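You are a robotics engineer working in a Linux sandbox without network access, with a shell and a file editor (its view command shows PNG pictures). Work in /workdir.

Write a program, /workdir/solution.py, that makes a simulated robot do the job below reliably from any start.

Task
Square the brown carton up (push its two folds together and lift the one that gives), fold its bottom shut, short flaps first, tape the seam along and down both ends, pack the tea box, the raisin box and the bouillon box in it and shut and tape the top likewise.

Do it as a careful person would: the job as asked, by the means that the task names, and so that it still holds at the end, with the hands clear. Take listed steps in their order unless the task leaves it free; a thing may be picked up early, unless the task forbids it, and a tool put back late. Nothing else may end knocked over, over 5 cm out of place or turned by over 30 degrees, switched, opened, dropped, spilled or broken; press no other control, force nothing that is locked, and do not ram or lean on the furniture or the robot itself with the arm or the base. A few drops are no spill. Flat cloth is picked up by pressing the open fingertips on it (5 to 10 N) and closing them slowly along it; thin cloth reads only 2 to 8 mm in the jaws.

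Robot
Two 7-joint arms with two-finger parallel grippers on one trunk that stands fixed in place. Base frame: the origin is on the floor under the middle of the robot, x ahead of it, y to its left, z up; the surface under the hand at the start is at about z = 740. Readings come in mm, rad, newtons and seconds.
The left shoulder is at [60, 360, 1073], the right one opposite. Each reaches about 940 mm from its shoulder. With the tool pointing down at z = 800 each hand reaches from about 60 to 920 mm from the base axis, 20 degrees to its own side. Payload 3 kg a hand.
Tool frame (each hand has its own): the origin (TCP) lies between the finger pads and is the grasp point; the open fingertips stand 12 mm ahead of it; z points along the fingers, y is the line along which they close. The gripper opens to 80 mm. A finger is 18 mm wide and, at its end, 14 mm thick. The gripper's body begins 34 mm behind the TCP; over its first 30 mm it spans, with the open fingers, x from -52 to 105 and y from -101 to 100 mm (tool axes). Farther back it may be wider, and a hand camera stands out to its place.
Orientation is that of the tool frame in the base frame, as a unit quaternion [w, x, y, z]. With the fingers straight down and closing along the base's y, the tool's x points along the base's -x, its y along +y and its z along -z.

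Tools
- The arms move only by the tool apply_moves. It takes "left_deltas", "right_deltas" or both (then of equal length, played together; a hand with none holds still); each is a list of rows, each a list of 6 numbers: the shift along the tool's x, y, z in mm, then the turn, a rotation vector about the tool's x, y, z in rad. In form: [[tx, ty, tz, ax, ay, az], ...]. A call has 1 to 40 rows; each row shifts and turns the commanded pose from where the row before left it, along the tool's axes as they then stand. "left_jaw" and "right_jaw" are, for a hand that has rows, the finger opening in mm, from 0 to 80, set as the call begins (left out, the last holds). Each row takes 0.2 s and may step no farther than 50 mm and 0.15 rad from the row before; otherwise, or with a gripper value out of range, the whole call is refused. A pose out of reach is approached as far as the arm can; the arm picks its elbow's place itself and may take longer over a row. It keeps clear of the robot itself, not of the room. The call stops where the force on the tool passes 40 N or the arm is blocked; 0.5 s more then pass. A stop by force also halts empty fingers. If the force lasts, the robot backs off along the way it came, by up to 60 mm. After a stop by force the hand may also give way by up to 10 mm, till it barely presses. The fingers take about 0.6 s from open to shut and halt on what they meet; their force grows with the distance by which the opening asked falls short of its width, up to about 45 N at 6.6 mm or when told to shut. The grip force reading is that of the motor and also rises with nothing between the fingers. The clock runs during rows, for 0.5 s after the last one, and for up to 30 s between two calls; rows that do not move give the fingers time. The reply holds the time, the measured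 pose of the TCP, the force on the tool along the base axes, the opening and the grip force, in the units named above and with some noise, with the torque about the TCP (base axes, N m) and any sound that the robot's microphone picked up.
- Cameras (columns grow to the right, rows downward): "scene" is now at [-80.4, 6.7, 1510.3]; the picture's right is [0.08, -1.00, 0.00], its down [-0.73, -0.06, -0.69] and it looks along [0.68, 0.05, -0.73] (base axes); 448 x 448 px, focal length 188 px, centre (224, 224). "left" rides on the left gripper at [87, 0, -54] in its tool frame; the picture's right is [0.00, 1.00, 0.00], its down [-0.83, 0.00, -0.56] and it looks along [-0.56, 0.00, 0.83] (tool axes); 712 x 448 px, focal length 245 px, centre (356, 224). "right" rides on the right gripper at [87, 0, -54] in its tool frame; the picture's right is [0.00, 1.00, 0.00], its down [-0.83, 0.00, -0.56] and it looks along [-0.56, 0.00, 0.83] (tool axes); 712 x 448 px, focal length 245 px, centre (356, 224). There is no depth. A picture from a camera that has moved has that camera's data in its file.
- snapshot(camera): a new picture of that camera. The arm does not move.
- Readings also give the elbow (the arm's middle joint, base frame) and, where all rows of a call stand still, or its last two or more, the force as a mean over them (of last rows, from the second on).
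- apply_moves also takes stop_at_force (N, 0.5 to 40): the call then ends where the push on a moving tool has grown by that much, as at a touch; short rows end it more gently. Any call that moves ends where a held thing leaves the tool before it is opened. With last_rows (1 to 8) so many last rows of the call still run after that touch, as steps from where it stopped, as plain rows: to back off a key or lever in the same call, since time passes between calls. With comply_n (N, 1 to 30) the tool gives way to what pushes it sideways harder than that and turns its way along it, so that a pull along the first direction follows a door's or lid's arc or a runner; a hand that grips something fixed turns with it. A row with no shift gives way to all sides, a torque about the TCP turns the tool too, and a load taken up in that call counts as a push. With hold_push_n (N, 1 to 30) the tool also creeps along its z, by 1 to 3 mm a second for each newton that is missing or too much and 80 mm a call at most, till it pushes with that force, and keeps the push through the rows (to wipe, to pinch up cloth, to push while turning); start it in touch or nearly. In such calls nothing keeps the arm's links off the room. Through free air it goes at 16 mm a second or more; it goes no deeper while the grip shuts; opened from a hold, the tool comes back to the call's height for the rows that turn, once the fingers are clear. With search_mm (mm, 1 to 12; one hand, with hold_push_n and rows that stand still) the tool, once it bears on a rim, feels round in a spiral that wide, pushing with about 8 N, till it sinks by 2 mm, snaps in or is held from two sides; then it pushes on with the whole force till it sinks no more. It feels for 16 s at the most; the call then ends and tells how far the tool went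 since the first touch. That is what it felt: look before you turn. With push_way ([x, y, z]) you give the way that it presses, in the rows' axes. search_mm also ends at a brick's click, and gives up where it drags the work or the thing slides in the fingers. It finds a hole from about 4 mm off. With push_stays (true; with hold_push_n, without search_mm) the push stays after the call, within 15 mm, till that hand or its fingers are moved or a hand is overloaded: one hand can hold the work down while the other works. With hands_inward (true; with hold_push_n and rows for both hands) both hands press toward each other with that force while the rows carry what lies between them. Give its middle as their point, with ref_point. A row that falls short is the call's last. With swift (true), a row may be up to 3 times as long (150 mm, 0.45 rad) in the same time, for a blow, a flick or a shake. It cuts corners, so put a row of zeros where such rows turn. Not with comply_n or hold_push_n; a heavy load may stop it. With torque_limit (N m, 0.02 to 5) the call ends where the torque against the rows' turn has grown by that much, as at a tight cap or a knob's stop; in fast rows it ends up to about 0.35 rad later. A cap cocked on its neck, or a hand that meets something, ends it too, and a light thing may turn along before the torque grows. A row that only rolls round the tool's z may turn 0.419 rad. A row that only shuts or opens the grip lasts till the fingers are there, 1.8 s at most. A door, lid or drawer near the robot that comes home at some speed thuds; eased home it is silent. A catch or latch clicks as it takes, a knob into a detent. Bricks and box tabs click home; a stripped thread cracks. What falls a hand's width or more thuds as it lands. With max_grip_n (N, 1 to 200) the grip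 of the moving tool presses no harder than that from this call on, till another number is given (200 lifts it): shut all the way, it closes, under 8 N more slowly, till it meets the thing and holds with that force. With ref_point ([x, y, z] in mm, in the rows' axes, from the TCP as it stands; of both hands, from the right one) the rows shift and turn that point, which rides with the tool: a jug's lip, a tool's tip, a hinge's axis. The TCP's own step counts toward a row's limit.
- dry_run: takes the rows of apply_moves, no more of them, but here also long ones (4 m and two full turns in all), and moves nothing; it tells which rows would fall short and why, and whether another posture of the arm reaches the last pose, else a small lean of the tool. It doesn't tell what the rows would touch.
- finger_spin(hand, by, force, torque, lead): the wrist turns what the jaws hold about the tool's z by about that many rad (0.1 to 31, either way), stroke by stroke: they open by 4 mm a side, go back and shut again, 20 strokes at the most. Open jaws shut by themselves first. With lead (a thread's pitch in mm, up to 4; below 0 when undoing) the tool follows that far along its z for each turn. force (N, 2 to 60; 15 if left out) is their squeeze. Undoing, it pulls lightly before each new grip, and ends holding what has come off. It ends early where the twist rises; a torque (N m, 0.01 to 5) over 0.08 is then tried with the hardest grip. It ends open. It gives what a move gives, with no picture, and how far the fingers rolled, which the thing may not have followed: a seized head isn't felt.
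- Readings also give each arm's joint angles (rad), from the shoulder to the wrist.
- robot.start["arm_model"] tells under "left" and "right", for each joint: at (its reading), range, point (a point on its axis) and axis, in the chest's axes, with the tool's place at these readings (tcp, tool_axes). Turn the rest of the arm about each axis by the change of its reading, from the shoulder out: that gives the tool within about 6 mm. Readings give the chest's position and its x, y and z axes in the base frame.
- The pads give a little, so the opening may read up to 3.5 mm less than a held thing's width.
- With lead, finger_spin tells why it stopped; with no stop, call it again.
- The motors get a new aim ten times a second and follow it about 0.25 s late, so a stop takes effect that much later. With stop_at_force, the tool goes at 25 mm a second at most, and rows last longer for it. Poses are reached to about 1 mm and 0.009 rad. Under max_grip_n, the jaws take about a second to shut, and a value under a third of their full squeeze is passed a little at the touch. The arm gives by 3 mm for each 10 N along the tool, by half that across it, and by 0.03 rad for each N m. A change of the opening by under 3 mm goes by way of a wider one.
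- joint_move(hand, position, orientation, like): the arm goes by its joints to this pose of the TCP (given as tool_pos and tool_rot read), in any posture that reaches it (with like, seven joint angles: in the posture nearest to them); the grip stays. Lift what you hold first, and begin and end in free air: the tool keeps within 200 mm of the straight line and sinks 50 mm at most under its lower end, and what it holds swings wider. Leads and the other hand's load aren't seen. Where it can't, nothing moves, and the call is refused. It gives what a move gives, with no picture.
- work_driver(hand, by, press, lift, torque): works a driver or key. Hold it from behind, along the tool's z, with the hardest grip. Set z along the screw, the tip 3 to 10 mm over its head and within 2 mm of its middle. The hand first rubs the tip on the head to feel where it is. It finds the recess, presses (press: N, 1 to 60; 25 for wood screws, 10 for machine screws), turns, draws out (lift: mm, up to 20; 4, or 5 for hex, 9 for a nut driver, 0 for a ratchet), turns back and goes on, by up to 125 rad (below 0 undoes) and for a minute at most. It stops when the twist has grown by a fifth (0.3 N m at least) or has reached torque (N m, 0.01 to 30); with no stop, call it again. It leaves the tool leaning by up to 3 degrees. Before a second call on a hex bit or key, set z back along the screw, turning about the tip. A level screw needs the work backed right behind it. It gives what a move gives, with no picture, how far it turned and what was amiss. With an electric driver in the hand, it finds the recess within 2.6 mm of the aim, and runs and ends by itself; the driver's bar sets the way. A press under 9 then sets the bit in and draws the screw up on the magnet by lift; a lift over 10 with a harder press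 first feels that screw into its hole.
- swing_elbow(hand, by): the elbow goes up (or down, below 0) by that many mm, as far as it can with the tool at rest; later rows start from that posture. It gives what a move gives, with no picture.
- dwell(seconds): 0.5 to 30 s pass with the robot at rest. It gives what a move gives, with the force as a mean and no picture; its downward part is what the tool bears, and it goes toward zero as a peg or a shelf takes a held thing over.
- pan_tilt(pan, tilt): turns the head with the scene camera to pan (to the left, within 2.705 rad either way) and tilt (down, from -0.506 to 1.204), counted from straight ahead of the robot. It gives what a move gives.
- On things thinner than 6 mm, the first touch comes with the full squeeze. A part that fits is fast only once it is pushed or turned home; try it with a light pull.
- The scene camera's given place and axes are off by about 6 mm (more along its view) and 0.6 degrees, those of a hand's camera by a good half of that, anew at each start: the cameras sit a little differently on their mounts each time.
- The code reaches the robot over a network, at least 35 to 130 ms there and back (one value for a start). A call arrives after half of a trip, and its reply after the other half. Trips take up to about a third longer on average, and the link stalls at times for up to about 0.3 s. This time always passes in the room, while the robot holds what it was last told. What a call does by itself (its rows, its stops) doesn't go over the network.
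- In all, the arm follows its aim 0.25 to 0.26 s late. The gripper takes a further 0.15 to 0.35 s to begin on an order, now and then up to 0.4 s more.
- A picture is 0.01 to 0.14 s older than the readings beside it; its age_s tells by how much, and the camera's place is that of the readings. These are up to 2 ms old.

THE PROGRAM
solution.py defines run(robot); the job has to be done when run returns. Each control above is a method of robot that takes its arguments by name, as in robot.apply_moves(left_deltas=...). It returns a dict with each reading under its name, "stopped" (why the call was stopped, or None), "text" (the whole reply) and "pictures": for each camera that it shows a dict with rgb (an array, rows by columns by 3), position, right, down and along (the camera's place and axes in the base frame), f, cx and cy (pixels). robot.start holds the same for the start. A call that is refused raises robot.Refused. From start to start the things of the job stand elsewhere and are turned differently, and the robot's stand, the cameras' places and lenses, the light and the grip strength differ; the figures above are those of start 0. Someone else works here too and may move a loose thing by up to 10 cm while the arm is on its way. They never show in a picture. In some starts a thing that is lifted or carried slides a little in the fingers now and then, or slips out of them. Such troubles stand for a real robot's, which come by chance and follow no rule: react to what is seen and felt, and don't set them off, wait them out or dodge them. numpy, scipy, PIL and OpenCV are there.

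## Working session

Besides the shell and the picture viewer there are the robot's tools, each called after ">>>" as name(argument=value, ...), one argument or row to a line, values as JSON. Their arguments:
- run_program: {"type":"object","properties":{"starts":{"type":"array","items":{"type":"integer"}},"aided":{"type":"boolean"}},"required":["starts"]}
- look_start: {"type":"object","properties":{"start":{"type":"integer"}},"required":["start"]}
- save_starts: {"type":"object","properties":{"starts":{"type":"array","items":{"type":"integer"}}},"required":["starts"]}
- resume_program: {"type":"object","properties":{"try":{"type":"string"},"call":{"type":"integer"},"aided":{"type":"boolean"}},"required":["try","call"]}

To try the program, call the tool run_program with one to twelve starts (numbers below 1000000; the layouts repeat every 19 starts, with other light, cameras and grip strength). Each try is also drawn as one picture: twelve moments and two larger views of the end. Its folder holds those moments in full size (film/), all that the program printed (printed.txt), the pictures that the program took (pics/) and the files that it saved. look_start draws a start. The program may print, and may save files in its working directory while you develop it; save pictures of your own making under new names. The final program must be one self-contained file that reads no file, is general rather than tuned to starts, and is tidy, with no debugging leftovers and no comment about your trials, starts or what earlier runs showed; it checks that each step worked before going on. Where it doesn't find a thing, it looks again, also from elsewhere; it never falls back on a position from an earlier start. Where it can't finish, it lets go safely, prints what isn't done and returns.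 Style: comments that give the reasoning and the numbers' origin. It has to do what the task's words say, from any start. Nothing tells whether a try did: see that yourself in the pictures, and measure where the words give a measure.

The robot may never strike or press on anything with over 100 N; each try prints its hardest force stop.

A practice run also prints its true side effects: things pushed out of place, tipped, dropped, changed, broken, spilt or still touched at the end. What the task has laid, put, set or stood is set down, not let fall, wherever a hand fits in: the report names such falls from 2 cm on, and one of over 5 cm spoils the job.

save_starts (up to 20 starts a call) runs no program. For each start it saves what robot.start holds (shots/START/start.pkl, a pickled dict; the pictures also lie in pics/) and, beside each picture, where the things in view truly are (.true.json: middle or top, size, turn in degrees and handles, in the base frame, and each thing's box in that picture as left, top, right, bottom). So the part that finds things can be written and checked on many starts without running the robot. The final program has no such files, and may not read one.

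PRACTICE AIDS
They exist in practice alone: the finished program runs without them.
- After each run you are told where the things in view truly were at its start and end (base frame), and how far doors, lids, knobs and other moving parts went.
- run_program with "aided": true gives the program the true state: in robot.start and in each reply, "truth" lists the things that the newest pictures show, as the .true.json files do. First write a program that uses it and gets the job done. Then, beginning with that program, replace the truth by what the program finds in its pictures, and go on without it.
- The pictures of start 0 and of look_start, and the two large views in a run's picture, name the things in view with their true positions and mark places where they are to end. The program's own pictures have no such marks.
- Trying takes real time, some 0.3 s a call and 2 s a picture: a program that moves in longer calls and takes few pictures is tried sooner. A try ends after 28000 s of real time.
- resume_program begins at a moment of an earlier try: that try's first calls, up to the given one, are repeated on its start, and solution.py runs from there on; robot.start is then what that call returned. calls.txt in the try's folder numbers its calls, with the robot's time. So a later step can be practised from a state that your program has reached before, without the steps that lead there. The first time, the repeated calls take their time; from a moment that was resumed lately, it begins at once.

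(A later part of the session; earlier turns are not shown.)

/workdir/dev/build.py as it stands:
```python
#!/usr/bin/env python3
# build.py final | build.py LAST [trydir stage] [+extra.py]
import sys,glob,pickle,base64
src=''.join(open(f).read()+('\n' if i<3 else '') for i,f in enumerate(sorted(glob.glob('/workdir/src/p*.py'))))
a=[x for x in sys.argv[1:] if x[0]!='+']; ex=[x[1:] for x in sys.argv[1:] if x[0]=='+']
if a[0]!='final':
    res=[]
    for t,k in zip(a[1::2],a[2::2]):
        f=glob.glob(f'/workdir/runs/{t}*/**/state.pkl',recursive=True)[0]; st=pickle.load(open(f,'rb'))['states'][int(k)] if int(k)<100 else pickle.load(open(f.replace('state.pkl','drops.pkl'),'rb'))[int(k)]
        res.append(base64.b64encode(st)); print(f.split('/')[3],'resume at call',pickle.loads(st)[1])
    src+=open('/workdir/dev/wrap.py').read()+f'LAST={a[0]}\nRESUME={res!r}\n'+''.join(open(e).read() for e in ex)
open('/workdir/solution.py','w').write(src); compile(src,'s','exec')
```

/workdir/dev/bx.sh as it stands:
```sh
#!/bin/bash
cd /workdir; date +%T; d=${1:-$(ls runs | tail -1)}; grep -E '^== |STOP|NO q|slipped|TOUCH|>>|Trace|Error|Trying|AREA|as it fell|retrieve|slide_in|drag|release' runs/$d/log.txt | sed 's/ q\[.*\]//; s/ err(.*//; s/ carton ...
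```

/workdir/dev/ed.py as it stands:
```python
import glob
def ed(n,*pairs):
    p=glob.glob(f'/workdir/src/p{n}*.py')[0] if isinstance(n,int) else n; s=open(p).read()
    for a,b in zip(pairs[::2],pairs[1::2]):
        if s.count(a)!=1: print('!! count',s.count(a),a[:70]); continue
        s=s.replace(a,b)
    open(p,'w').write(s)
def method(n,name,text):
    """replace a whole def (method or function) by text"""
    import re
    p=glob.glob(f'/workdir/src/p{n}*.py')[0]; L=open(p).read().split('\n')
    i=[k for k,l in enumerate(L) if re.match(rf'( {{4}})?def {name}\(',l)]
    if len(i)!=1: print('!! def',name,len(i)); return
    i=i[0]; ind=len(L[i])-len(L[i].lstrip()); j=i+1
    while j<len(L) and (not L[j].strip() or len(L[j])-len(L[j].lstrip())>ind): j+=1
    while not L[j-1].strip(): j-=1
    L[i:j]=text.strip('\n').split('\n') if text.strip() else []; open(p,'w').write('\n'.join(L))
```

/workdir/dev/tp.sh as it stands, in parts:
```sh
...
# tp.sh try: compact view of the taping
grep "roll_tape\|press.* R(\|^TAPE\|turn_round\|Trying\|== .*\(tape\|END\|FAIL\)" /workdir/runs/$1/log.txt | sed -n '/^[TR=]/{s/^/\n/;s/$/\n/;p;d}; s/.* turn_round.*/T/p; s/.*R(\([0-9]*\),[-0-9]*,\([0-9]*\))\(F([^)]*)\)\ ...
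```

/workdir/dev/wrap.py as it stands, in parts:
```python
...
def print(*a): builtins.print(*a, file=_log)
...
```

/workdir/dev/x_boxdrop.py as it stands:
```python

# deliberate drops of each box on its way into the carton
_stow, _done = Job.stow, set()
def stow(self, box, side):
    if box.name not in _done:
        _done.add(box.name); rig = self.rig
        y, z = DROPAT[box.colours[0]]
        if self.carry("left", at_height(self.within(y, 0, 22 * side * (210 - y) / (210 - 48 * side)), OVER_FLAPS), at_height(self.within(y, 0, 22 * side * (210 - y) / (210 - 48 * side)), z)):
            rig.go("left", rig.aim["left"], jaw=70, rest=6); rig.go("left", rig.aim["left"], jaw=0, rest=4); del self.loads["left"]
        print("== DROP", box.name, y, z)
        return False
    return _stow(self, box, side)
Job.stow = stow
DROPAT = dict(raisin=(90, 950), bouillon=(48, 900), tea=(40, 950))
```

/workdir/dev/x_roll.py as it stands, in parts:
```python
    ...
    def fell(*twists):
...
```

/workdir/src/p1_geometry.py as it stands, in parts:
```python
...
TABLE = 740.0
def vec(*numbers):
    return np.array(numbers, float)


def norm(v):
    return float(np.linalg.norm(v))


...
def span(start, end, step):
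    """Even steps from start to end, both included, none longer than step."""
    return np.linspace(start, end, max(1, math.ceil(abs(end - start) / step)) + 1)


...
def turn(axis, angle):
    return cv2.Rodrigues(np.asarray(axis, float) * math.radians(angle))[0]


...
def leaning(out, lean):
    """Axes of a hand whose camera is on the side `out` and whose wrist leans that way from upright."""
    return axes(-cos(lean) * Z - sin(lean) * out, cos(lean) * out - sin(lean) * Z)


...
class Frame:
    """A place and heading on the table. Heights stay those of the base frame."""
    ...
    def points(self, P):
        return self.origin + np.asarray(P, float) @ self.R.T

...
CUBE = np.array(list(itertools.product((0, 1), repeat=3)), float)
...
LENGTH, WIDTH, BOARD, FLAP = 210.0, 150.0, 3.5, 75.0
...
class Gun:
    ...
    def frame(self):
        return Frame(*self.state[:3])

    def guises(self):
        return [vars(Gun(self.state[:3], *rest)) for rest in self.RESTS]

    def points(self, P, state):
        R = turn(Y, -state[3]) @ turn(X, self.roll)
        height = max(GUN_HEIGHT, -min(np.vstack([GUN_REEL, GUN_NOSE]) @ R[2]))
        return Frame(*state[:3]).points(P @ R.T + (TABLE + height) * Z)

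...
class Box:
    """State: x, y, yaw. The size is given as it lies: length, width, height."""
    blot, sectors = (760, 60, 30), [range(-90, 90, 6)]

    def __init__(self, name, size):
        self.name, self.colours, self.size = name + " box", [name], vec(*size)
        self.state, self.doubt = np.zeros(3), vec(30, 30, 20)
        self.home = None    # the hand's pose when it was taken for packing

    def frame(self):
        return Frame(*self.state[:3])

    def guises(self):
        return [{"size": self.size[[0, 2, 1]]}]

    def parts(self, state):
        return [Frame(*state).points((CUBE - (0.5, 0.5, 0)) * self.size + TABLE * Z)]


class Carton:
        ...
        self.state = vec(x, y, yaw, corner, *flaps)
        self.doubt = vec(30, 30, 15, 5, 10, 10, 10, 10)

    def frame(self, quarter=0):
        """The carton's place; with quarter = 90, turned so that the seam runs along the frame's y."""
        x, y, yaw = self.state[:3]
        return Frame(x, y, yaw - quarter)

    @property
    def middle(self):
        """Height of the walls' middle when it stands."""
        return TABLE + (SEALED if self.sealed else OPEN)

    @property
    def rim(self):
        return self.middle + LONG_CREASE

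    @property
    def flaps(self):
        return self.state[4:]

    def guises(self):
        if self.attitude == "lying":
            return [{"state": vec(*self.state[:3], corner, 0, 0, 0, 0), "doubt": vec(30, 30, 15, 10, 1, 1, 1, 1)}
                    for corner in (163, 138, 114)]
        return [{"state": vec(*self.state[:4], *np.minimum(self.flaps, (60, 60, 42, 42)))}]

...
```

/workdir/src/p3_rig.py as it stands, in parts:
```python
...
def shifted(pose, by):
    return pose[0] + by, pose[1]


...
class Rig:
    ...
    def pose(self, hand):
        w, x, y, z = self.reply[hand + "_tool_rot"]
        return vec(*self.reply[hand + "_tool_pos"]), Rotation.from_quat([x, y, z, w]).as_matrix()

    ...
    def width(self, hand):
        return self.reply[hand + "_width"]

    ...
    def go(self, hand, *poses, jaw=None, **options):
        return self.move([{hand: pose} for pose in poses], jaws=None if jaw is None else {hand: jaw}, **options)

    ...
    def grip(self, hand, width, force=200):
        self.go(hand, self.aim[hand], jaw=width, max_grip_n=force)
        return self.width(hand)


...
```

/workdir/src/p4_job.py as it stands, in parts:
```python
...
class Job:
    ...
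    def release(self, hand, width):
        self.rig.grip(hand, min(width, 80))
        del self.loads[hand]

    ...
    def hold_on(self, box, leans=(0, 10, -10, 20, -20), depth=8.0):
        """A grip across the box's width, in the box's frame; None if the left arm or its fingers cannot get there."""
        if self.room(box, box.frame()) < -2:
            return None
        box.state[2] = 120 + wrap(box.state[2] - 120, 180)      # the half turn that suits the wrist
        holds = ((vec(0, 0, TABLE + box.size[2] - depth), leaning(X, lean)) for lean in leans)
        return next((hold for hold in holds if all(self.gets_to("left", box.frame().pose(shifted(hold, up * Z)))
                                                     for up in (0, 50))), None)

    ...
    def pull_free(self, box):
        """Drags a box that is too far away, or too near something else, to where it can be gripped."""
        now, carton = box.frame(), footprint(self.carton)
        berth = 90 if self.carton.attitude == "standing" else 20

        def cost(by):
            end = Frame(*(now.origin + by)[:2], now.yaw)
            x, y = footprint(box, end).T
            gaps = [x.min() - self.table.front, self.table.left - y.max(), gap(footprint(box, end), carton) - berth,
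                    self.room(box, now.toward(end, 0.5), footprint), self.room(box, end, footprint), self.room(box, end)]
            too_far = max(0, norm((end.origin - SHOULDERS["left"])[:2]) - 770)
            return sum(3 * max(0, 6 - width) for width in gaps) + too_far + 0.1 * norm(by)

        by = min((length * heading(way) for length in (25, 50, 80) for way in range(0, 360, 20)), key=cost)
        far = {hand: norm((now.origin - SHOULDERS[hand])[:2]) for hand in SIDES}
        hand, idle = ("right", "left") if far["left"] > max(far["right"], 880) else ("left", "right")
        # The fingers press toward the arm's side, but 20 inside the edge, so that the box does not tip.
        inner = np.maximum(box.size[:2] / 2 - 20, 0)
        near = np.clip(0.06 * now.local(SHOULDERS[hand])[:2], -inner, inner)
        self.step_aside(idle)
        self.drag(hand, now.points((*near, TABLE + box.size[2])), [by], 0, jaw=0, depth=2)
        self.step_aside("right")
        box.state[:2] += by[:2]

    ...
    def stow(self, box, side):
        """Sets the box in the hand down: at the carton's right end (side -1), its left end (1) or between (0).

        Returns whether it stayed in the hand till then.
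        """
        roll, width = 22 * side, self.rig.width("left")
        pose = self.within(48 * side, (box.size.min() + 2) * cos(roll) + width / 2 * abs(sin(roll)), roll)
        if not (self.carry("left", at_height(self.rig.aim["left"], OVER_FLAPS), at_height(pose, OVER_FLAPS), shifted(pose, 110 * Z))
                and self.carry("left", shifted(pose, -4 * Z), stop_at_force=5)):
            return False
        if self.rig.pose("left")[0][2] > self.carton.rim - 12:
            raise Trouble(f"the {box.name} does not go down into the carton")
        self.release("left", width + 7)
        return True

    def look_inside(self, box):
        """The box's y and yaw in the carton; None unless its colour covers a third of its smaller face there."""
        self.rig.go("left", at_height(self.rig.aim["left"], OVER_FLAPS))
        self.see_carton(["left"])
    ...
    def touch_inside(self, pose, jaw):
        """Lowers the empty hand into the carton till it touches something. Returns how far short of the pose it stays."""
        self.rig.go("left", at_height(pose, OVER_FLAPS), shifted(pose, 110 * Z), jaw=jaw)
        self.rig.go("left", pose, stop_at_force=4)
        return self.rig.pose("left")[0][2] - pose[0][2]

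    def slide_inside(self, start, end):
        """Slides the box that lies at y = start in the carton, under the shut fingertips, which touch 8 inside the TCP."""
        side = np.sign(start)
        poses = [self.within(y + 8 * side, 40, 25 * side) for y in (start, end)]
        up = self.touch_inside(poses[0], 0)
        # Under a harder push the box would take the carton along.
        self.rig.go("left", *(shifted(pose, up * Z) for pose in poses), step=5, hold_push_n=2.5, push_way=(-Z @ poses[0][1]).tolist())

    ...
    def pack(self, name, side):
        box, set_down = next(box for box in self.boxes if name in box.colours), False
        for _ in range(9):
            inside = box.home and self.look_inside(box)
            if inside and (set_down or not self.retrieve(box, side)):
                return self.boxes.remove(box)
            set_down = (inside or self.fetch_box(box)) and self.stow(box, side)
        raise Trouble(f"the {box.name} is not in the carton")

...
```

```bash
cd /workdir && for d in runs/0{3,4,5,6,7,8}*_start*; do [ -f $d/log.txt ] && ! grep -q DROP $d/log.txt && grep -B3 'slipped' $d/log.txt | grep -E ' (take|lower|fetch_box|stow|pack|bring_gun|roll_tape|put|park|tape|fetch_gun)[ ]' | grep -E 'held thing|w0' | awk -v d=$(basename $d) '{print d, $0}' | sed 's/; the commanded.*one//; s/ STOP stopped in//; s/: the held thing left the tool//; s/ [A-Z][a-zA-Z]=[-0-9]*//g; s/ carton([^ ]*//; s/F([^)]*)//g' | cut -c1-140 | awk '{k=$1 $4; n=substr($2,2); if (!(k==pk && n==pn+1)) print; pk=k; pn=n}'; done; grep -l 'pack the tea' runs/*/log.txt | xargs grep -L DROP | wc -l
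```

```text
046_start46  #153 326s take R(695,-706,937)w0 row 6 (right hand) | gun(738,-696,769)y-15 
046_start46  #160 337s take R(694,-701,949)w0 | gun(723,-690,769)y-16 
048_start46  #236 509s take L(569,288,931)w24 row 7 (left hand) | raisin(567,287,755)y91 
048_start46  #331 721s put R(700,-707,910)w0 heard=thud row 24 (right hand) | gun(686,-862,769)y23 
048_start50  #136 272s put R(717,-528,801)w0 TOUCH | gun(766,-510,769)y13 
051_start46  #15 32s take R(693,-706,950)w0 row 6 (right hand) | gun(716,-704,769)y-6 
052_start50  #88 180s take L(599,-28,933)w80 R(714,-528,951)w0 | gun(604,-469,785)y10t94 
053_start50  #30 50s put R(716,-527,810)w0 row 12 (right hand) | gun(734,-526,769)y4 
057_start50  #91 194s roll_tape L(603,-29,935)w80 R(679,-332,1072)w0 row 10 (right hand) | 
057_start50 Trying again to tape the bottom: stopped in row 10 (right hand)
057_start59  #16 24s lower L(616,163,833)w0 row 2 (left hand)
057_start59  #47 75s take L(764,166,823)w0 row 1 (left hand)
057_start61  #153 336s lower R(716,-589,810)w0 heard=thud row 20 (right hand) | gun(784,-717,767)y16t176 
057_start61  #177 389s take R(642,-632,873)w0 row 3 (right hand) | gun(792,-681,769)y29 
063_start62  #178 382s fetch_gun R(678,-380,1073)w0 heard=thud row 12 (right hand) | gun(752,-418,769)y-38 
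063_start70  #135 290s lower R(718,-490,831)w0 heard=thud row 20 (right hand) | gun(763,-469,769)y8 
063_start72  #209 441s take L(564,281,918)w19 row 7 (left hand) | bouillon(564,279,756)y89 
070_start59  #38 64s lower L(679,345,825)w0 row 13 (left hand) | bouillon(712,273,756)y152 
070_start59  #260 561s fetch_gun L(601,-28,862)w79 R(665,-251,1069)w0 row 13 (right hand) | tea(645,-25,765)y91t4 raisin(587,-28,762)y93 bou
070_start75  #38 62s lower L(830,82,824)w0 row 3 (left hand)
070_start75  #284 604s fetch_gun R(713,-310,1056)w0 row 15 (right hand) | tea(676,-28,763)y91 
070_start77  #237 499s take L(619,282,947)w5 row 7 (left hand) | tea(618,279,760)y87 
070_start82  #199 433s stow L(626,-8,971)w36 row 13 (left hand) | raisin(629,-27,762)y158 
070_start90  #257 533s take L(619,332,932)w38 row 7 (left hand) | tea(624,329,760)y84 
078_start59  #260 562s bring_gun L(602,-29,861)w79 R(707,-240,966)w0 row 18 (right hand) | tea(645,-25,765)y91t4 raisin(587,-28,762)y93 boui
079_start75  #284 604s bring_gun L(630,-31,861)w80 R(723,-260,963)w0 row 18 (right hand) | tea(676,-28,763)y91 raisin(617,-27,762)y-91 gun(8
082_start100  #35 50s lower L(811,195,823)w14 row 3 (left hand)
082_start101  #244 508s take L(644,420,938)w0 row 6 (left hand) | tea(643,416,760)y-89 
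082_start104  #286 614s take L(602,-31,859)w80 R(720,-691,829)w0 | gun(757,-665,769)y5 
082_start104  #293 625s bring_gun L(602,-32,861)w79 R(678,-301,951)w0 row 15 (right hand) | bouillon(700,-26,763)y88 gun(735,-384,769)y-28 
082_start104  #331 726s roll_tape R(721,-690,832)w0 | gun(769,-626,769)y16 
082_start106  #118 231s bring_gun L(625,-31,936)w80 R(736,-443,883)w0 row 8 (right hand) | gun(775,-497,769)y-5 
082_start106  #133 262s lower L(625,-32,938)w80 R(706,-348,1025)w0 row 6 (right hand) | 
082_start111  #212 446s fetch_box L(644,204,951)w0 heard=thud row 8 (left hand) | bouillon(640,230,756)y-68 
082_start111  #247 496s fetch_box L(647,182,950)w6 heard=thud row 11 (left hand) | bouillon(617,232,756)y-37 
082_start111  #343 677s take L(602,-30,859)w80 R(757,-501,828)w0 | gun(794,-477,769)y16 
082_start97  #271 565s bring_gun L(604,-31,860)w80 R(693,-263,961)w0 row 17 (right hand) | tea(648,-31,765)y90t4 bouillon(710,-29,763)y88 
082_start97  #282 589s take L(604,-31,860)w80 R(700,-241,828)w0 | gun(737,-259,769)y-33 
38
```

```bash
cd /workdir && cat > /tmp/e.py <<'E'
import sys; sys.path.insert(0,'/workdir/dev')
from ed import *
method(4,'within','''
    def within(self, y, z, roll=0.0):
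        """The left hand in the carton, z above its floor. Off the middle it has to roll, for its body to clear the wall."""
        return self.carton.frame(90).pose((vec(-4, y, TABLE + 2 * BOARD + z), turn(X, roll) @ leaning(-X, -12)))
''')
ed(4,'''        self.release("left", width + 7)
        return True
''','''        self.release("left", width + 7)
        if side:
            # The lower finger nudges the box to the wall, which leaves room for the fingers in the middle.
            self.rig.go("left", shifted(pose, self.carton.frame(90).R @ vec(0, 8 * side, 1)), jaw=24, step=2, rest=3)
        return True
''')
method(4,'retrieve','''
    def retrieve(self, box):
        """Grips a box that has slipped into the carton, in the middle, where alone the hand fits. Returns whether it could."""
        for _ in range(8):
            seen = self.look_inside(box)
            if not seen or norm(self.carton.frame().origin - self.spot.origin) > 60:
                break
            (y, yaw), depth = seen, box.size.min()
            if abs(y) > 45:
                self.slide_inside(np.clip(1.2 * y, -76, 76), 24 * np.sign(y))
                continue
            # A finger that lands on the box rakes it toward the middle as it shuts. The roll keeps the other one clear.
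            opening, roll = min(80, np.median(box.size) + 14 + 2 * abs(y) + abs(yaw) / 3), np.clip(y / 3, -4, 4)
            short = self.touch_inside(self.within(0.8 * roll, depth, roll), opening)
            jaw, up = (0, short + 1) if short < 6 else (opening - np.clip(2.4 * abs(y), 16, 70), short - 1.5)
            self.rig.go("left", self.within(0.8 * roll, depth + up, roll), jaw=jaw, max_grip_n=25, rest=8)
            if self.rig.width("left") > jaw + 5 and self.rig.grip("left", 0, 25) > 12:
                self.loads["left"] = box.home
                return True
        print(f"The {box.name} stays in the carton as it fell.")
        return False
''')
ed(4,'self.retrieve(box, side)','self.retrieve(box)')
E
python3 /tmp/e.py; sed -i 's/|release/|release|stow/' dev/bx.sh; python3 dev/build.py 15 070_start84 13 070_start94 13 070_start83 13 +dev/x_boxdrop.py
```

```text
070_start84 resume at call 188
070_start94 resume at call 184
070_start83 resume at call 195
```

>>> resume_program(
  try="070_start84",
  call=188,
  aided=true,
)

```text
start 84: the program ran to its end; ended at 709 s after 178 calls; force stops 0; side effects: give tea is still touched; give bouillon was dropped, not set down; bouillon box was let fall 12 cm into its place; picture: runs/085_start84/film.png
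truly, at the start (base frame, mm): brown carton middle [645.0, -267.0, 742.0], turned -66.0 degrees; tea box middle [647.0, 82.0, 760.0], turned 167.0 degrees; brown carton inside top [605.0, -285.0, 818.0], turned -66.0 degrees; raisin box middle [622.0, -84.0, 755.0], turned -161.0 degrees; bouillon box middle [772.0, 46.0, 756.0], turned 171.0 degrees; brown carton back bottom flap middle [624.0, -440.0, 751.0], turned to 0.0 degrees (shut 90.0, open 0.0); brown carton front bottom flap middle [564.0, -303.0, 742.0], turned to 0.0 degrees (shut 90.0, open 0.0); brown carton left bottom flap middle [556.0, -273.0, 748.0], turned to 0.0 degrees (shut 90.0, open 0.0); brown carton back wall middle [705.0, -404.0, 751.0], turned to 178.0 degrees (shut 90.0, open 0.0); brown carton left wall middle [633.0, -239.0, 748.0], turned to 2.0 degrees (shut 90.0, open 0.0); brown carton back top flap middle [787.0, -369.0, 751.0], turned to 0.0 degrees (shut 90.0, open 0.0); brown carton left top flap middle [711.0, -205.0, 748.0], turned to 0.0 degrees (shut 90.0, open 0.0); brown carton front top flap middle [727.0, -231.0, 742.0], turned to 0.0 degrees (shut 90.0, open 0.0)
truly, at the end (base frame, mm): brown carton middle [571.0, -17.0, 792.0], turned 88.0 degrees; tea box middle [579.0, 109.0, 1108.0], turned 115.0 degrees; brown carton inside top [648.0, -21.0, 748.0], turned 88.0 degrees; raisin box middle [657.0, -69.0, 762.0], turned 177.0 degrees; bouillon box middle [648.0, 11.0, 763.0], turned -177.0 degrees; brown carton left top flap middle [644.0, -158.0, 857.0], turned to -61.8 degrees (shut 90.0, open 0.0); brown carton front top flap middle [536.0, -16.0, 858.0], turned to -66.7 degrees (shut 90.0, open 0.0); brown carton left wall middle [644.0, -124.0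, 792.0], turned to 87.5 degrees (shut 90.0, open 0.0); brown carton right top flap middle [653.0, 123.0, 857.0], turned to -62.3 degrees (shut 90.0, open 0.0); brown carton back top flap middle [726.0, -18.0, 881.0], turned to -0.9 degrees (shut 90.0, open 0.0); brown carton left bottom flap middle [644.0, -86.0, 745.0], turned to 89.7 degrees (shut 90.0, open 0.0); brown carton right wall middle [653.0, 89.0, 792.0], turned to 87.5 degrees (shut 90.0, open 0.0); brown carton back wall middle [725.0, -18.0, 792.0], turned to 92.5 degrees (shut 90.0, open 0.0); brown carton front bottom flap middle [610.0, -19.0, 742.0], turned to 90.0 degrees (shut 90.0, open 0.0); brown carton back bottom flap middle [687.0, -16.0, 742.0], turned to 90.0 degrees (shut 90.0, open 0.0); brown carton right bottom flap middle [653.0, 51.0, 745.0], turned to 89.7 degrees (shut 90.0, open 0.0)
truly, parts that move: brown carton back bottom flap turns from 90 (shut) to 0 (open) degrees: 0 at the start, 0 to 90 on the way, 90 at the end; brown carton front bottom flap turns from 90 (shut) to 0 (open) degrees: 0 at the start, 0 to 90.1 on the way, 90 at the end; brown carton left bottom flap turns from 90 (shut) to 0 (open) degrees: 0 at the start, 0 to 89.8 on the way, 89.7 at the end; brown carton back wall turns from 90 (shut) to 0 (open) degrees: 178 at the start, 92.5 to 178 on the way, 92.5 at the end; brown carton left wall turns from 90 (shut) to 0 (open) degrees: 2 at the start, 2 to 87.5 on the way, 87.5 at the end; brown carton back top flap turns from 90 (shut) to 0 (open) degrees: 0 at the start, -1 to 0 on the way, -0.9 at the end; brown carton left top flap turns from 90 (shut) to 0 (open) degrees: 0 at the start, -62.1 to 0 on the way, -61.8 at the end; brown carton front top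 flap turns from 90 (shut) to 0 (open) degrees: 0 at the start, -67.1 to 0 on the way, -66.7 at the end
FAIL 15 Trouble('the carton does not look as it should')
```

```bash
cd /workdir && dev/bx.sh
```

```text
01:33:47
== 13 pack the raisin box (call 188, 0s) corner 87.5
 #197 stow L(646,62,949)w54 | raisin(646,58,932)y177t10 
 #198 stow L(646,62,949)w70 | raisin(655,-24,759)y178t180 
 #199 stow L(646,62,949)w0
== DROP raisin box 90 950
AREA raisin box 4632 [  6.2   0.3 780. ] 0.4
AREA raisin box 4588 [  5.8   0.1 780. ] 0.0
 #211 touch_inside L(646,-23,781)w68 TOUCH | 
 #212 retrieve L(646,-23,781)w54 | raisin(655,-23,759)y178t180 
 #213 retrieve L(646,-23,781)w54
 #214 stow L(643,-70,897)w53 | raisin(651,-79,875)y177t158 
 #215 stow L(642,-70,793)w53 TOUCH | raisin(650,-79,771)y177t158 
 #216 release L(642,-70,792)w60 | raisin(651,-82,762)y179t180 
 #217 stow L(643,-78,789)F(1,2,5)w24 | raisin(651,-99,762)y179t180 
AREA raisin box 4904 [  3.7 -71.  780. ] 1.1
== 14 pack the bouillon box (call 222, 459s) corner 87.5
 #231 stow L(648,24,899)F(0,-1,-2)w44 | bouillon(647,31,882)y178t22 
 #232 stow L(648,24,899)w70 | bouillon(649,53,763)y178 
 #233 stow L(648,24,899)w0
== DROP bouillon box 48 900
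AREA bouillon box 3480 [ -3.9  78.2 780. ] 6.3
AREA bouillon box 3520 [ -4.   77.8 780. ] 7.1
 #245 touch_inside L(649,61,798)w0 TOUCH
 #246 slide_inside L(646,8,797)w0 | bouillon(647,17,763)y-178 
AREA bouillon box 3424 [ -3.5  43.1 780. ] 8.0
 #253 touch_inside L(644,-20,795)w80 TOUCH | raisin(651,-100,762)y179t180 
 #254 retrieve L(646,-23,792)w22 | raisin(653,-100,762)y-180t180 bouillon(648,17,763)y-178 
 #255 retrieve L(646,-23,792)w0
AREA bouillon box 3468 [ -3.4  42.7 780. ] 6.2
 #262 touch_inside L(647,-22,795)w80 TOUCH | raisin(653,-101,762)y-180t180 
 #263 retrieve L(646,-21,793)w24 | raisin(653,-100,762)y-180t180 
 #264 retrieve L(646,-21,793)w0
AREA bouillon box 3456 [ -3.6  42.9 780. ] 7.5
 #271 touch_inside L(645,-22,794)F(0,0,2)w80 TOUCH
 #272 retrieve L(646,-22,794)w24 | raisin(654,-99,762)y180t180 
 #273 retrieve L(646,-22,794)w0
AREA bouillon box 3484 [ -3.7  42.6 780. ] 9.0
 #280 touch_inside L(648,-23,795)w80 TOUCH | raisin(654,-100,762)y180t180 
 #281 retrieve L(645,-20,792)w24 | raisin(653,-96,762)y180t180 
 #282 retrieve L(645,-20,792)w0
AREA bouillon box 3464 [ -2.9  43.3 780. ] 4.8
 #289 touch_inside L(643,-22,795)w80 TOUCH | raisin(654,-97,762)y180t180 
 #290 retrieve L(647,-22,793)w27 | raisin(657,-90,762)y178t180 
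 #291 retrieve L(647,-22,793)w0
AREA bouillon box 3468 [ -3.6  42.7 780. ] 7.8
 #298 touch_inside L(647,-20,794)w80 TOUCH | 
 #299 retrieve L(645,-22,793)w31 | raisin(657,-86,762)y178t180 
 #300 retrieve L(645,-22,793)w0
AREA bouillon box 3504 [ -3.2  43.  780. ] 6.7
 #307 touch_inside L(646,-24,795)w80 TOUCH
 #308 retrieve L(647,-22,793)w10 | raisin(658,-69,762)y176t180 
The bouillon box stays in the carton as it fell.
== 15 pack the tea box (call 308, 620s) corner 87.5
 #317 stow L(649,15,950)w54 | tea(650,15,927)y177 
 #318 stow L(649,15,950)w70 heard=thud | tea(650,14,799)y177 
 #319 stow L(649,15,950)w0
== DROP tea box 40 950
AREA tea box 6588 [  2.8  39.4 780. ] -1.2
AREA tea box 6716 [  0.9  39.6 780. ] -0.5
 #331 touch_inside L(648,-16,830)F(1,0,2)w80 TOUCH
 #332 retrieve L(648,-14,832)F(0,2,8)w10 | tea(651,-13,794)y177t15 raisin(658,-66,762)y177t180 bouillon(648,16,765)y-178t15 
AREA tea box 5756 [ -1.3   1.6 780. ] 1.0
 #339 touch_inside L(645,-15,793)w74 TOUCH | tea(650,-17,795)y178t23 raisin(657,-67,762)y178t180 bouillon(648,16,763)y-178t3 
 #340 retrieve L(647,-18,793)F(-1,2,2)w62 | tea(650,-19,796)y178t20 raisin(657,-69,762)y177t180 bouillon(648,12,763)y-177t4 
  FIND#343 carton NO (650,-18,87,93,-63,-62,-65,-1)
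  FIND#345 carton NO (650,-18,87,93,-63,-62,-65,-1)
Trying again to pack the tea box: the carton does not look as it should
  FIND#352 carton NO (649,-17,87,93,-63,-61,-62,0)
  FIND#354 carton NO (649,-17,87,93,-63,-61,-62,0)
Trying again to pack the tea box: the carton does not look as it should
  FIND#361 carton NO (649,-17,87,93,-63,-61,-62,1)
  FIND#363 carton NO (649,-17,87,93,-63,-61,-62,1)
== FAIL in 15: Trouble('the carton does not look as it should')
```

```bash
cd /workdir && cat > /tmp/e.py <<'E'
import sys; sys.path.insert(0,'/workdir/dev')
from ed import *
ed(4,'vec(0, 8 * side, 1)), jaw=24','vec(0, 8 * side, 2)), jaw=26')
method(4,'slide_inside','''
    def slide_inside(self, y):
        """Slides the box that lies at y to the carton's middle, under the shut fingertips, which touch 9 inside the TCP."""
        side, start = np.sign(y), min(abs(y) + 19, 84)
        poses = [self.within(side * at, 40, side * np.interp(at, (13, 40), (14, 25))) for at in span(start, max(13, start - 1.2 * abs(y)), 5)]
        up = self.touch_inside(poses[0], 0)
        # Under a harder push the box would take the carton along.
        self.rig.go("left", *(shifted(pose, up * Z) for pose in poses[:1] * 3 + poses),
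                    hold_push_n=3, push_way=(-Z @ poses[0][1]).tolist())
''')
method(4,'retrieve','''
    def retrieve(self, box):
        """Grips a box that has slipped into the carton, in the middle, where alone the hand fits. Returns whether it could."""
        for _ in range(8):
            seen = self.look_inside(box)
            if not seen or norm(self.carton.frame().origin - self.spot.origin) > 60:
                break
            y, yaw = seen
            if abs(y) > 10:
                self.slide_inside(y)
                continue
            self.touch_inside(self.within(0, box.size.min() - 2), min(80, np.median(box.size) + 12 + 1.5 * abs(y) + abs(yaw) / 3))
            if self.rig.grip("left", 0, 25) > 12:
                self.loads["left"] = box.home
                return True
        print(f"The {box.name} stays in the carton as it fell.")
        return False
''')
E
python3 /tmp/e.py; python3 dev/build.py 15 070_start84 13 070_start94 13 070_start83 13 +dev/x_boxdrop.py
```

```text
070_start84 resume at call 188
070_start94 resume at call 184
070_start83 resume at call 195
```

>>> resume_program(
  try="070_start84",
  call=188,
  aided=true,
)

```text
start 84: the program ran to its end; ended at 648 s after 130 calls; force stops 0; side effects: give tea was dropped, not set down; give bouillon was dropped, not set down; tea box was let fall 14 cm into its place; bouillon box was let fall 11 cm into its place; picture: runs/086_start84/film.png
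truly, at the start (base frame, mm): brown carton middle [645.0, -267.0, 742.0], turned -66.0 degrees; tea box middle [647.0, 82.0, 760.0], turned 167.0 degrees; brown carton inside top [605.0, -285.0, 818.0], turned -66.0 degrees; raisin box middle [622.0, -84.0, 755.0], turned -161.0 degrees; bouillon box middle [772.0, 46.0, 756.0], turned 171.0 degrees; brown carton back bottom flap middle [624.0, -440.0, 751.0], turned to 0.0 degrees (shut 90.0, open 0.0); brown carton front bottom flap middle [564.0, -303.0, 742.0], turned to 0.0 degrees (shut 90.0, open 0.0); brown carton left bottom flap middle [556.0, -273.0, 748.0], turned to 0.0 degrees (shut 90.0, open 0.0); brown carton back wall middle [705.0, -404.0, 751.0], turned to 178.0 degrees (shut 90.0, open 0.0); brown carton left wall middle [633.0, -239.0, 748.0], turned to 2.0 degrees (shut 90.0, open 0.0); brown carton back top flap middle [787.0, -369.0, 751.0], turned to 0.0 degrees (shut 90.0, open 0.0); brown carton left top flap middle [711.0, -205.0, 748.0], turned to 0.0 degrees (shut 90.0, open 0.0); brown carton front top flap middle [727.0, -231.0, 742.0], turned to 0.0 degrees (shut 90.0, open 0.0)
truly, at the end (base frame, mm): brown carton middle [566.0, -23.0, 792.0], turned 87.0 degrees; tea box middle [641.0, -20.0, 772.0], turned 177.0 degrees; brown carton inside top [642.0, -26.0, 748.0], turned 87.0 degrees; raisin box middle [640.0, -98.0, 763.0], turned 176.0 degrees; bouillon box middle [638.0, 44.0, 764.0], turned -178.0 degrees; brown carton back top flap middle [720.0, -23.0, 882.0], turned to -1.3 degrees (shut 90.0, open 0.0); brown carton back wall middle [719.0, -23.0, 793.0], turned to 92.5 degrees (shut 90.0, open 0.0); brown carton left top flap middle [638.0, -163.0, 858.0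], turned to -61.2 degrees (shut 90.0, open 0.0); brown carton right top flap middle [647.0, 118.0, 857.0], turned to -62.3 degrees (shut 90.0, open 0.0); brown carton front top flap middle [530.0, -21.0, 858.0], turned to -67.0 degrees (shut 90.0, open 0.0); brown carton left wall middle [638.0, -130.0, 793.0], turned to 87.5 degrees (shut 90.0, open 0.0); brown carton right wall middle [647.0, 84.0, 793.0], turned to 87.5 degrees (shut 90.0, open 0.0); brown carton back bottom flap middle [681.0, -21.0, 742.0], turned to 89.8 degrees (shut 90.0, open 0.0); brown carton right bottom flap middle [647.0, 46.0, 746.0], turned to 89.7 degrees (shut 90.0, open 0.0); brown carton left bottom flap middle [638.0, -92.0, 746.0], turned to 89.7 degrees (shut 90.0, open 0.0); brown carton front bottom flap middle [604.0, -24.0, 742.0], turned to 89.7 degrees (shut 90.0, open 0.0)
truly, parts that move: brown carton back bottom flap turns from 90 (shut) to 0 (open) degrees: 0 at the start, 0 to 90 on the way, 89.8 at the end; brown carton front bottom flap turns from 90 (shut) to 0 (open) degrees: 0 at the start, 0 to 90.1 on the way, 89.7 at the end; brown carton left bottom flap turns from 90 (shut) to 0 (open) degrees: 0 at the start, 0 to 89.8 on the way, 89.7 at the end; brown carton back wall turns from 90 (shut) to 0 (open) degrees: 178 at the start, 92.5 to 178 on the way, 92.5 at the end; brown carton left wall turns from 90 (shut) to 0 (open) degrees: 2 at the start, 2 to 87.5 on the way, 87.5 at the end; brown carton back top flap turns from 90 (shut) to 0 (open) degrees: 0 at the start, -1.4 to 0 on the way, -1.3 at the end; brown carton left top flap turns from 90 (shut) to 0 (open) degrees: 0 at the start, -62.1 to 0 on the way, -61.2 at the end; brown carton front top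 flap turns from 90 (shut) to 0 (open) degrees: 0 at the start, -67.6 to 0 on the way, -67 at the end
ok
```

```bash
cd /workdir && dev/bx.sh
```

```text
01:37:26
== 13 pack the raisin box (call 188, 0s) corner 87.5
 #197 stow L(645,61,949)F(0,0,-2)w54 | raisin(645,58,932)y177t10 
 #198 stow L(645,61,949)w70 | raisin(647,-9,761)y179t175 
 #199 stow L(645,61,949)w0
== DROP raisin box 90 950
AREA raisin box 4572 [  0.6  17.  780. ] 2.3
AREA raisin box 4580 [  0.4  16.6 780. ] 0.7
 #211 touch_inside L(646,10,795)w0 TOUCH | raisin(647,-9,761)y180t175 
 #212 slide_inside L(642,-9,794)w0 | raisin(645,-21,760)y177t176 
AREA raisin box 4592 [ -0.8   4.9 780. ] -0.9
 #219 touch_inside L(640,-25,781)w74 TOUCH | 
 #220 retrieve L(641,-25,781)w54 | raisin(645,-24,760)y177t176 
 #221 stow L(641,-74,897)w54 | raisin(646,-82,877)y177t161 
 #222 stow L(642,-74,790)w54 TOUCH | raisin(646,-82,770)y177t161 
 #223 release L(641,-74,790)w61 | raisin(645,-83,762)y177t180 
 #224 stow L(640,-81,790)F(-1,1,1)w26 | raisin(643,-102,762)y175t180 
AREA raisin box 4908 [ -0.4 -71.5 780. ] -2.4
== 14 pack the bouillon box (call 229, 471s) corner 87.5
 #238 stow L(644,21,898)w45 | bouillon(644,27,880)y177t22 
 #239 stow L(644,21,897)w70 | raisin(643,-101,763)y176t180 bouillon(645,36,764)y177 
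 #240 stow L(644,21,897)w0
== DROP bouillon box 48 900
AREA bouillon box 3396 [ -4.3  62.3 780. ] 3.5
AREA bouillon box 3524 [ -4.2  62.6 780. ] 5.0
 #252 touch_inside L(648,55,798)F(0,1,2)w0 TOUCH | bouillon(645,36,763)y177 
 #253 slide_inside L(644,-13,793)w0 | bouillon(644,-10,762)y-177t6 
AREA bouillon box 3488 [ -2.6  16.1 780. ] 9.2
 #260 touch_inside L(645,10,797)F(0,0,2)w0 TOUCH | 
 #261 slide_inside L(644,-10,795)w0 | bouillon(642,-20,760)y-179 
AREA bouillon box 3460 [ -4.4   6.9 780. ] 11.4
 #268 touch_inside L(642,-27,791)w71 TOUCH | raisin(643,-101,762)y176t180 
 #269 retrieve L(642,-27,791)w0 | raisin(643,-101,763)y176t180 
AREA bouillon box 3524 [ -4.    5.7 780. ] 5.5
 #277 retrieve L(645,-26,779)F(2,-1,3)w45 | bouillon(640,-25,760)y178 
 #278 stow L(646,23,898)w45 | bouillon(642,30,881)y178t22 
 #279 stow L(645,21,788)w45 TOUCH | bouillon(641,29,771)y178t22 
 #280 release L(645,22,788)w52 | bouillon(640,34,763)y179 
 #281 stow L(644,30,790)F(1,0,2)w26 | raisin(640,-98,763)y176t180 bouillon(639,45,764)y-178 
AREA bouillon box 3496 [ -8.6  69.1 780. ] 7.5
== 15 pack the tea box (call 286, 585s) corner 87.5
 #295 stow L(642,15,951)w54 | tea(642,14,928)y177 
 #296 stow L(642,15,951)w70 heard=thud | tea(641,-24,772)y177t90 
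 #297 stow L(642,15,951)w0
== DROP tea box 40 950
AREA tea box 4460 [ -1.8   0.7 780. ] -0.7
AREA tea box 4460 [ -1.5   0.9 780. ] -0.7
 #309 touch_inside L(640,-24,793)w70 TOUCH | bouillon(638,46,763)y-178 
 #310 retrieve L(640,-24,792)w39 | bouillon(638,44,764)y-178 
 #311 stow L(638,-22,901)w39 | tea(640,-22,880)y177t90 
 #312 stow L(640,-20,792)w39 TOUCH | tea(641,-20,772)y177t90 bouillon(638,44,763)y-178 
 #313 release L(640,-20,792)w46 | bouillon(638,44,764)y-178 
AREA tea box 4456 [ -2.4   4.8 780. ] -0.4
== END ok 648s
```

```bash
cd /workdir && sed -i 's/^DROPAT = .*/DROPAT = dict(raisin=(125, 950), bouillon=(145, 950), tea=(160, 950))/' dev/x_boxdrop.py; python3 dev/build.py 15 070_start84 13 070_start94 13 070_start83 13 +dev/x_boxdrop.py >/dev/null
```

```text
(no output)
```

>>> resume_program(
  try="070_start94",
  call=184,
  aided=true,
)

```text
start 94: the program ran to its end; ended at 622 s after 152 calls; force stops 0; side effects: give bouillon was dropped, not set down; bouillon box was let fall 6 cm into its place; picture: runs/087_start94/film.png
truly, at the start (base frame, mm): brown carton middle [727.0, -218.0, 742.0], turned -88.0 degrees; tea box middle [663.0, 27.0, 760.0], turned 178.0 degrees; brown carton inside top [682.0, -220.0, 818.0], turned -88.0 degrees; raisin box middle [834.0, 49.0, 755.0], turned -6.0 degrees; bouillon box middle [707.0, 115.0, 756.0], turned 171.0 degrees; brown carton back bottom flap middle [644.0, -371.0, 751.0], turned to 0.0 degrees (shut 90.0, open 0.0); brown carton front bottom flap middle [638.0, -221.0, 742.0], turned to 0.0 degrees (shut 90.0, open 0.0); brown carton left bottom flap middle [641.0, -191.0, 748.0], turned to 0.0 degrees (shut 90.0, open 0.0); brown carton back wall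 middle [733.0, -368.0, 751.0], turned to 178.0 degrees (shut 90.0, open 0.0); brown carton left wall middle [726.0, -188.0, 748.0], turned to 2.0 degrees (shut 90.0, open 0.0); brown carton back top flap middle [822.0, -364.0, 751.0], turned to 0.0 degrees (shut 90.0, open 0.0); brown carton front top flap middle [816.0, -214.0, 742.0], turned to 0.0 degrees (shut 90.0, open 0.0); brown carton left top flap middle [811.0, -184.0, 748.0], turned to 0.0 degrees (shut 90.0, open 0.0)
truly, at the end (base frame, mm): brown carton middle [592.0, -30.0, 792.0], turned 87.0 degrees; tea box middle [623.0, 332.0, 760.0], turned 90.0 degrees; brown carton inside top [669.0, -33.0, 748.0], turned 87.0 degrees; raisin box middle [666.0, -106.0, 762.0], turned -3.0 degrees; bouillon box middle [671.0, 121.0, 864.0], turned -180.0 degrees; brown carton right top flap middle [674.0, 114.0, 845.0], turned to -81.5 degrees (shut 90.0, open 0.0); brown carton front top flap middle [557.0, -28.0, 858.0], turned to -67.1 degrees (shut 90.0, open 0.0); brown carton back top flap middle [746.0, -31.0, 881.0], turned to 0.0 degrees (shut 90.0, open 0.0); brown carton left top flap middle [664.0, -171.0, 857.0], turned to -61.8 degrees (shut 90.0, open 0.0); brown carton right wall middle [674.0, 76.0, 792.0], turned to 87.7 degrees (shut 90.0, open 0.0); brown carton right bottom flap middle [674.0, 38.0, 745.0], turned to 89.8 degrees (shut 90.0, open 0.0); brown carton back wall middle [746.0, -31.0, 792.0], turned to 92.3 degrees (shut 90.0, open 0.0); brown carton left wall middle [665.0, -137.0, 792.0], turned to 87.7 degrees (shut 90.0, open 0.0); brown carton front bottom flap middle [631.0, -31.0, 742.0], turned to 90.1 degrees (shut 90.0, open 0.0); brown carton back bottom flap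 middle [708.0, -29.0, 742.0], turned to 90.0 degrees (shut 90.0, open 0.0); brown carton left bottom flap middle [665.0, -99.0, 745.0], turned to 89.8 degrees (shut 90.0, open 0.0)
truly, parts that move: brown carton back bottom flap turns from 90 (shut) to 0 (open) degrees: 0 at the start, -0.8 to 90.3 on the way, 90 at the end; brown carton front bottom flap turns from 90 (shut) to 0 (open) degrees: 0 at the start, -0.5 to 90.3 on the way, 90.1 at the end; brown carton left bottom flap turns from 90 (shut) to 0 (open) degrees: 0 at the start, 0 to 115.2 on the way, 89.8 at the end; brown carton back wall turns from 90 (shut) to 0 (open) degrees: 178 at the start, 45.4 to 178 on the way, 92.3 at the end; brown carton left wall turns from 90 (shut) to 0 (open) degrees: 2 at the start, 2 to 134.6 on the way, 87.7 at the end; brown carton back top flap turns from 90 (shut) to 0 (open) degrees: 0 at the start, -1.3 to 3.3 on the way, 0 at the end; brown carton front top flap turns from 90 (shut) to 0 (open) degrees: 0 at the start, -126 to 3.2 on the way, -67.1 at the end; brown carton left top flap turns from 90 (shut) to 0 (open) degrees: 0 at the start, -117 to 0 on the way, -61.8 at the end
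FAIL 14 Trouble('the bouillon box is not to be seen')
```

```bash
cd /workdir && dev/bx.sh
```

```text
01:47:28
== 13 pack the raisin box (call 184, 0s) corner 87.7
 #193 stow L(671,95,952)w54 | raisin(671,92,930)y-2t7 
 #194 stow L(671,95,952)w70 | raisin(670,-29,759)y-1t180 
 #195 stow L(671,95,952)w0
== DROP raisin box 125 950
AREA raisin box 4412 [ -0.1   1.4 780. ] 1.9
AREA raisin box 4460 [ -0.4   1.1 780. ] 2.0
 #207 touch_inside L(664,-31,781)w69 TOUCH | 
 #208 retrieve L(664,-31,782)w53 | raisin(670,-31,759)y-2t180 
 #209 stow L(664,-76,899)w53 | raisin(669,-84,877)y-2t157 
 #210 stow L(662,-75,792)w53 TOUCH | raisin(667,-84,771)y-2t158 
 #211 release L(662,-75,792)w61 | raisin(666,-91,762)y-2t180 
 #212 stow L(663,-85,790)F(0,1,4)w26 | raisin(666,-105,762)y-3t180 
AREA raisin box 4556 [ -1.2 -72.4 780. ] -0.7
== 14 pack the bouillon box (call 217, 452s) corner 87.7
 #226 stow L(671,115,951)w45 | bouillon(671,118,934)y178t9 
 #227 stow L(671,115,952)w70 | bouillon(671,121,864)y-180t8 
 #228 stow L(671,115,952)w0
== DROP bouillon box 145 950
  FIND#238 bouillon box NO (616,-75,179)
  FIND#243 bouillon box NO (715,49,94)
  FIND#248 bouillon box NO (717,50,93)
  FIND#253 bouillon box NO (714,48,91)
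  FIND#258 bouillon box NO (716,50,93)
Trying again to pack the bouillon box: the bouillon box does not stay in its place
  FIND#274 bouillon box NO (714,48,91)
  FIND#279 bouillon box NO (714,49,89)
  FIND#284 bouillon box NO (717,49,92)
  FIND#289 bouillon box NO (715,49,93)
  FIND#294 bouillon box NO (716,50,93)
  FIND#299 bouillon box NO (715,48,91)
Trying again to pack the bouillon box: the bouillon box does not stay in its place
  FIND#314 bouillon box NO (715,48,93)
  FIND#319 bouillon box NO (716,49,93)
  FIND#324 bouillon box NO (716,49,93)
  FIND#327 bouillon box NO (716,49,93)
  FIND#329 bouillon box NO (716,49,93)
  FIND#331 bouillon box NO (716,49,93)
  FIND#333 bouillon box NO (716,49,93)
== FAIL in 14: Trouble('the bouillon box is not to be seen')
```

```bash
cd /workdir && grep -n 'TABLE + box\|box.size\[2\]' src/p4_job.py; cat > /tmp/e.py <<'E'
import sys; sys.path.insert(0,'/workdir/dev')
from ed import *
ed(1,'''    blot, sectors = (760, 60, 30), [range(-90, 90, 6)]

    def __init__(self, name, size):
        self.name, self.colours, self.size = name + " box", [name], vec(*size)
''','''    sectors = [range(-90, 90, 6)]
    ON_FLAP = TABLE + 107   # a spread flap sags till it is nearly level, so a box that falls on it may stay there

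    def __init__(self, name, size):
        self.name, self.colours, self.size, self.base = name + " box", [name], vec(*size), TABLE
''','''    def guises(self):
        return [{"size": self.size[[0, 2, 1]]}]

    def parts(self, state):
        return [Frame(*state).points((CUBE - (0.5, 0.5, 0)) * self.size + TABLE * Z)]
''','''    @property
    def blot(self):
        return self.base + 20, 60, 30

    def guises(self):
        return [{"size": self.size[order], "base": base} for order in ([0, 2, 1], [0, 1, 2])
                for base in ([TABLE, self.ON_FLAP] if self.home else [TABLE])]

    def parts(self, state):
        return [Frame(*state).points((CUBE - (0.5, 0.5, 0)) * self.size + self.base * Z)]
''')
ed(4,'vec(0, 0, TABLE + box.size[2] - depth)','vec(0, 0, box.base + box.size[2] - depth)','(*near, TABLE + box.size[2])','(*near, box.base + box.size[2])')
E
python3 /tmp/e.py; echo 'Box.base = TABLE' >> dev/wrap.py;  python3 dev/build.py 15 070_start84 13 070_start94 13 070_start83 13 +dev/x_boxdrop.py >/dev/null; sed -i 's/|release|stow/|release|FIND.*box|take/' dev/bx.sh
```

```text
241:        holds = ((vec(0, 0, TABLE + box.size[2] - depth), leaning(X, lean)) for lean in leans)
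288:        self.drag(hand, now.points((*near, TABLE + box.size[2])), [by], 0, jaw=0, depth=2)
```

>>> resume_program(
  try="070_start94",
  call=184,
  aided=true,
)

```text
start 94: the program ran to its end; ended at 603 s after 113 calls; force stops 0; side effects: none; picture: runs/088_start94/film.png
truly, at the start (base frame, mm): brown carton middle [727.0, -218.0, 742.0], turned -88.0 degrees; tea box middle [663.0, 27.0, 760.0], turned 178.0 degrees; brown carton inside top [682.0, -220.0, 818.0], turned -88.0 degrees; raisin box middle [834.0, 49.0, 755.0], turned -6.0 degrees; bouillon box middle [707.0, 115.0, 756.0], turned 171.0 degrees; brown carton back bottom flap middle [644.0, -371.0, 751.0], turned to 0.0 degrees (shut 90.0, open 0.0); brown carton front bottom flap middle [638.0, -221.0, 742.0], turned to 0.0 degrees (shut 90.0, open 0.0); brown carton left bottom flap middle [641.0, -191.0, 748.0], turned to 0.0 degrees (shut 90.0, open 0.0); brown carton back wall middle [733.0, -368.0, 751.0], turned to 178.0 degrees (shut 90.0, open 0.0); brown carton left wall middle [726.0, -188.0, 748.0], turned to 2.0 degrees (shut 90.0, open 0.0); brown carton back top flap middle [822.0, -364.0, 751.0], turned to 0.0 degrees (shut 90.0, open 0.0); brown carton front top flap middle [816.0, -214.0, 742.0], turned to 0.0 degrees (shut 90.0, open 0.0); brown carton left top flap middle [811.0, -184.0, 748.0], turned to 0.0 degrees (shut 90.0, open 0.0)
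truly, at the end (base frame, mm): brown carton middle [592.0, -29.0, 792.0], turned 88.0 degrees; tea box middle [674.0, -27.0, 771.0], turned 178.0 degrees; brown carton inside top [668.0, -32.0, 748.0], turned 88.0 degrees; raisin box middle [664.0, -104.0, 762.0], turned -3.0 degrees; bouillon box middle [668.0, 44.0, 763.0], turned -178.0 degrees; brown carton back top flap middle [745.0, -29.0, 881.0], turned to 0.0 degrees (shut 90.0, open 0.0); brown carton back wall middle [745.0, -29.0, 792.0], turned to 92.3 degrees (shut 90.0, open 0.0); brown carton left top flap middle [665.0, -169.0, 857.0], turned to -61.8 degrees (shut 90.0, open 0.0); brown carton right top flap middle [672.0, 112.0, 857.0], turned to -61.4 degrees (shut 90.0, open 0.0); brown carton front top flap middle [556.0, -28.0, 858.0], turned to -66.9 degrees (shut 90.0, open 0.0); brown carton left wall middle [665.0, -136.0, 792.0], turned to 87.7 degrees (shut 90.0, open 0.0); brown carton right wall middle [672.0, 78.0, 792.0], turned to 87.7 degrees (shut 90.0, open 0.0); brown carton back bottom flap middle [707.0, -27.0, 742.0], turned to 90.0 degrees (shut 90.0, open 0.0); brown carton right bottom flap middle [672.0, 40.0, 745.0], turned to 89.7 degrees (shut 90.0, open 0.0); brown carton left bottom flap middle [665.0, -97.0, 745.0], turned to 89.7 degrees (shut 90.0, open 0.0); brown carton front bottom flap middle [630.0, -30.0, 742.0], turned to 90.0 degrees (shut 90.0, open 0.0)
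truly, parts that move: brown carton back bottom flap turns from 90 (shut) to 0 (open) degrees: 0 at the start, 0 to 90 on the way, 90 at the end; brown carton front bottom flap turns from 90 (shut) to 0 (open) degrees: 0 at the start, 0 to 90.1 on the way, 90 at the end; brown carton left bottom flap turns from 90 (shut) to 0 (open) degrees: 0 at the start, 0 to 89.8 on the way, 89.7 at the end; brown carton back wall turns from 90 (shut) to 0 (open) degrees: 178 at the start, 92.3 to 178 on the way, 92.3 at the end; brown carton left wall turns from 90 (shut) to 0 (open) degrees: 2 at the start, 2 to 87.7 on the way, 87.7 at the end; brown carton back top flap turns from 90 (shut) to 0 (open) degrees: 0 at the start, 0 to 0 on the way, 0 at the end; brown carton front top flap turns from 90 (shut) to 0 (open) degrees: 0 at the start, -67.2 to 0 on the way, -66.9 at the end; brown carton left top flap turns from 90 (shut) to 0 (open) degrees: 0 at the start, -62 to 0 on the way, -61.8 at the end
ok
```

```bash
cd /workdir && dev/bx.sh | sed -n '/DROP bouillon/,$p'
```

```text
== DROP bouillon box 145 950
  FIND#236 bouillon box ok (670,124,178)
  FIND#238 bouillon box NO (670,124,178)
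  FIND#241 bouillon box ok (670,123,178)
  FIND#243 bouillon box ok (670,121,178)
 #244 take L(671,121,925)w61
 #245 take L(670,121,882)w61
 #246 take L(671,121,882)w46
 #247 take L(671,123,950)F(0,-1,-2)w46 | bouillon(671,124,932)y178t8 
 #250 stow L(668,18,789)w46 TOUCH | raisin(664,-105,762)y-4t180 bouillon(669,26,773)y178t28 
 #251 release L(668,18,789)F(1,0,2)w53 | raisin(664,-104,762)y-4t180 bouillon(668,27,763)y179 
AREA bouillon box 3220 [ -5.6  72.9 780. ] 11.3
== 15 pack the tea box (call 257, 528s) corner 87.7
  FIND#260 tea box ok (623,332,90)
 #261 take L(624,333,828)w72
 #262 take L(623,332,781)w72
 #263 take L(623,332,781)w55
 #264 take L(624,332,950)w55 | tea(624,332,929)y90 
== DROP tea box 160 950
AREA tea box 6436 [  0.1 -16.  780. ] 0.8
AREA tea box 6372 [  0.  -15.8 780. ] 0.9
 #280 touch_inside L(663,-63,826)w0 TOUCH | tea(669,-46,777)y176t138 
 #281 slide_inside L(663,-44,825)w0 | tea(671,-21,773)y176t95 
AREA tea box 4184 [  3.6   6.9 780. ] -1.8
 #288 touch_inside L(663,-30,793)w80 TOUCH
 #289 retrieve L(663,-30,793)w39 | tea(671,-30,771)y179t90 
 #291 stow L(666,-26,792)w39 TOUCH | tea(674,-27,771)y178t90 
 #292 release L(666,-26,792)w46
AREA tea box 4152 [  5.3   4.1 780. ] 0.2
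== END ok 603s
```

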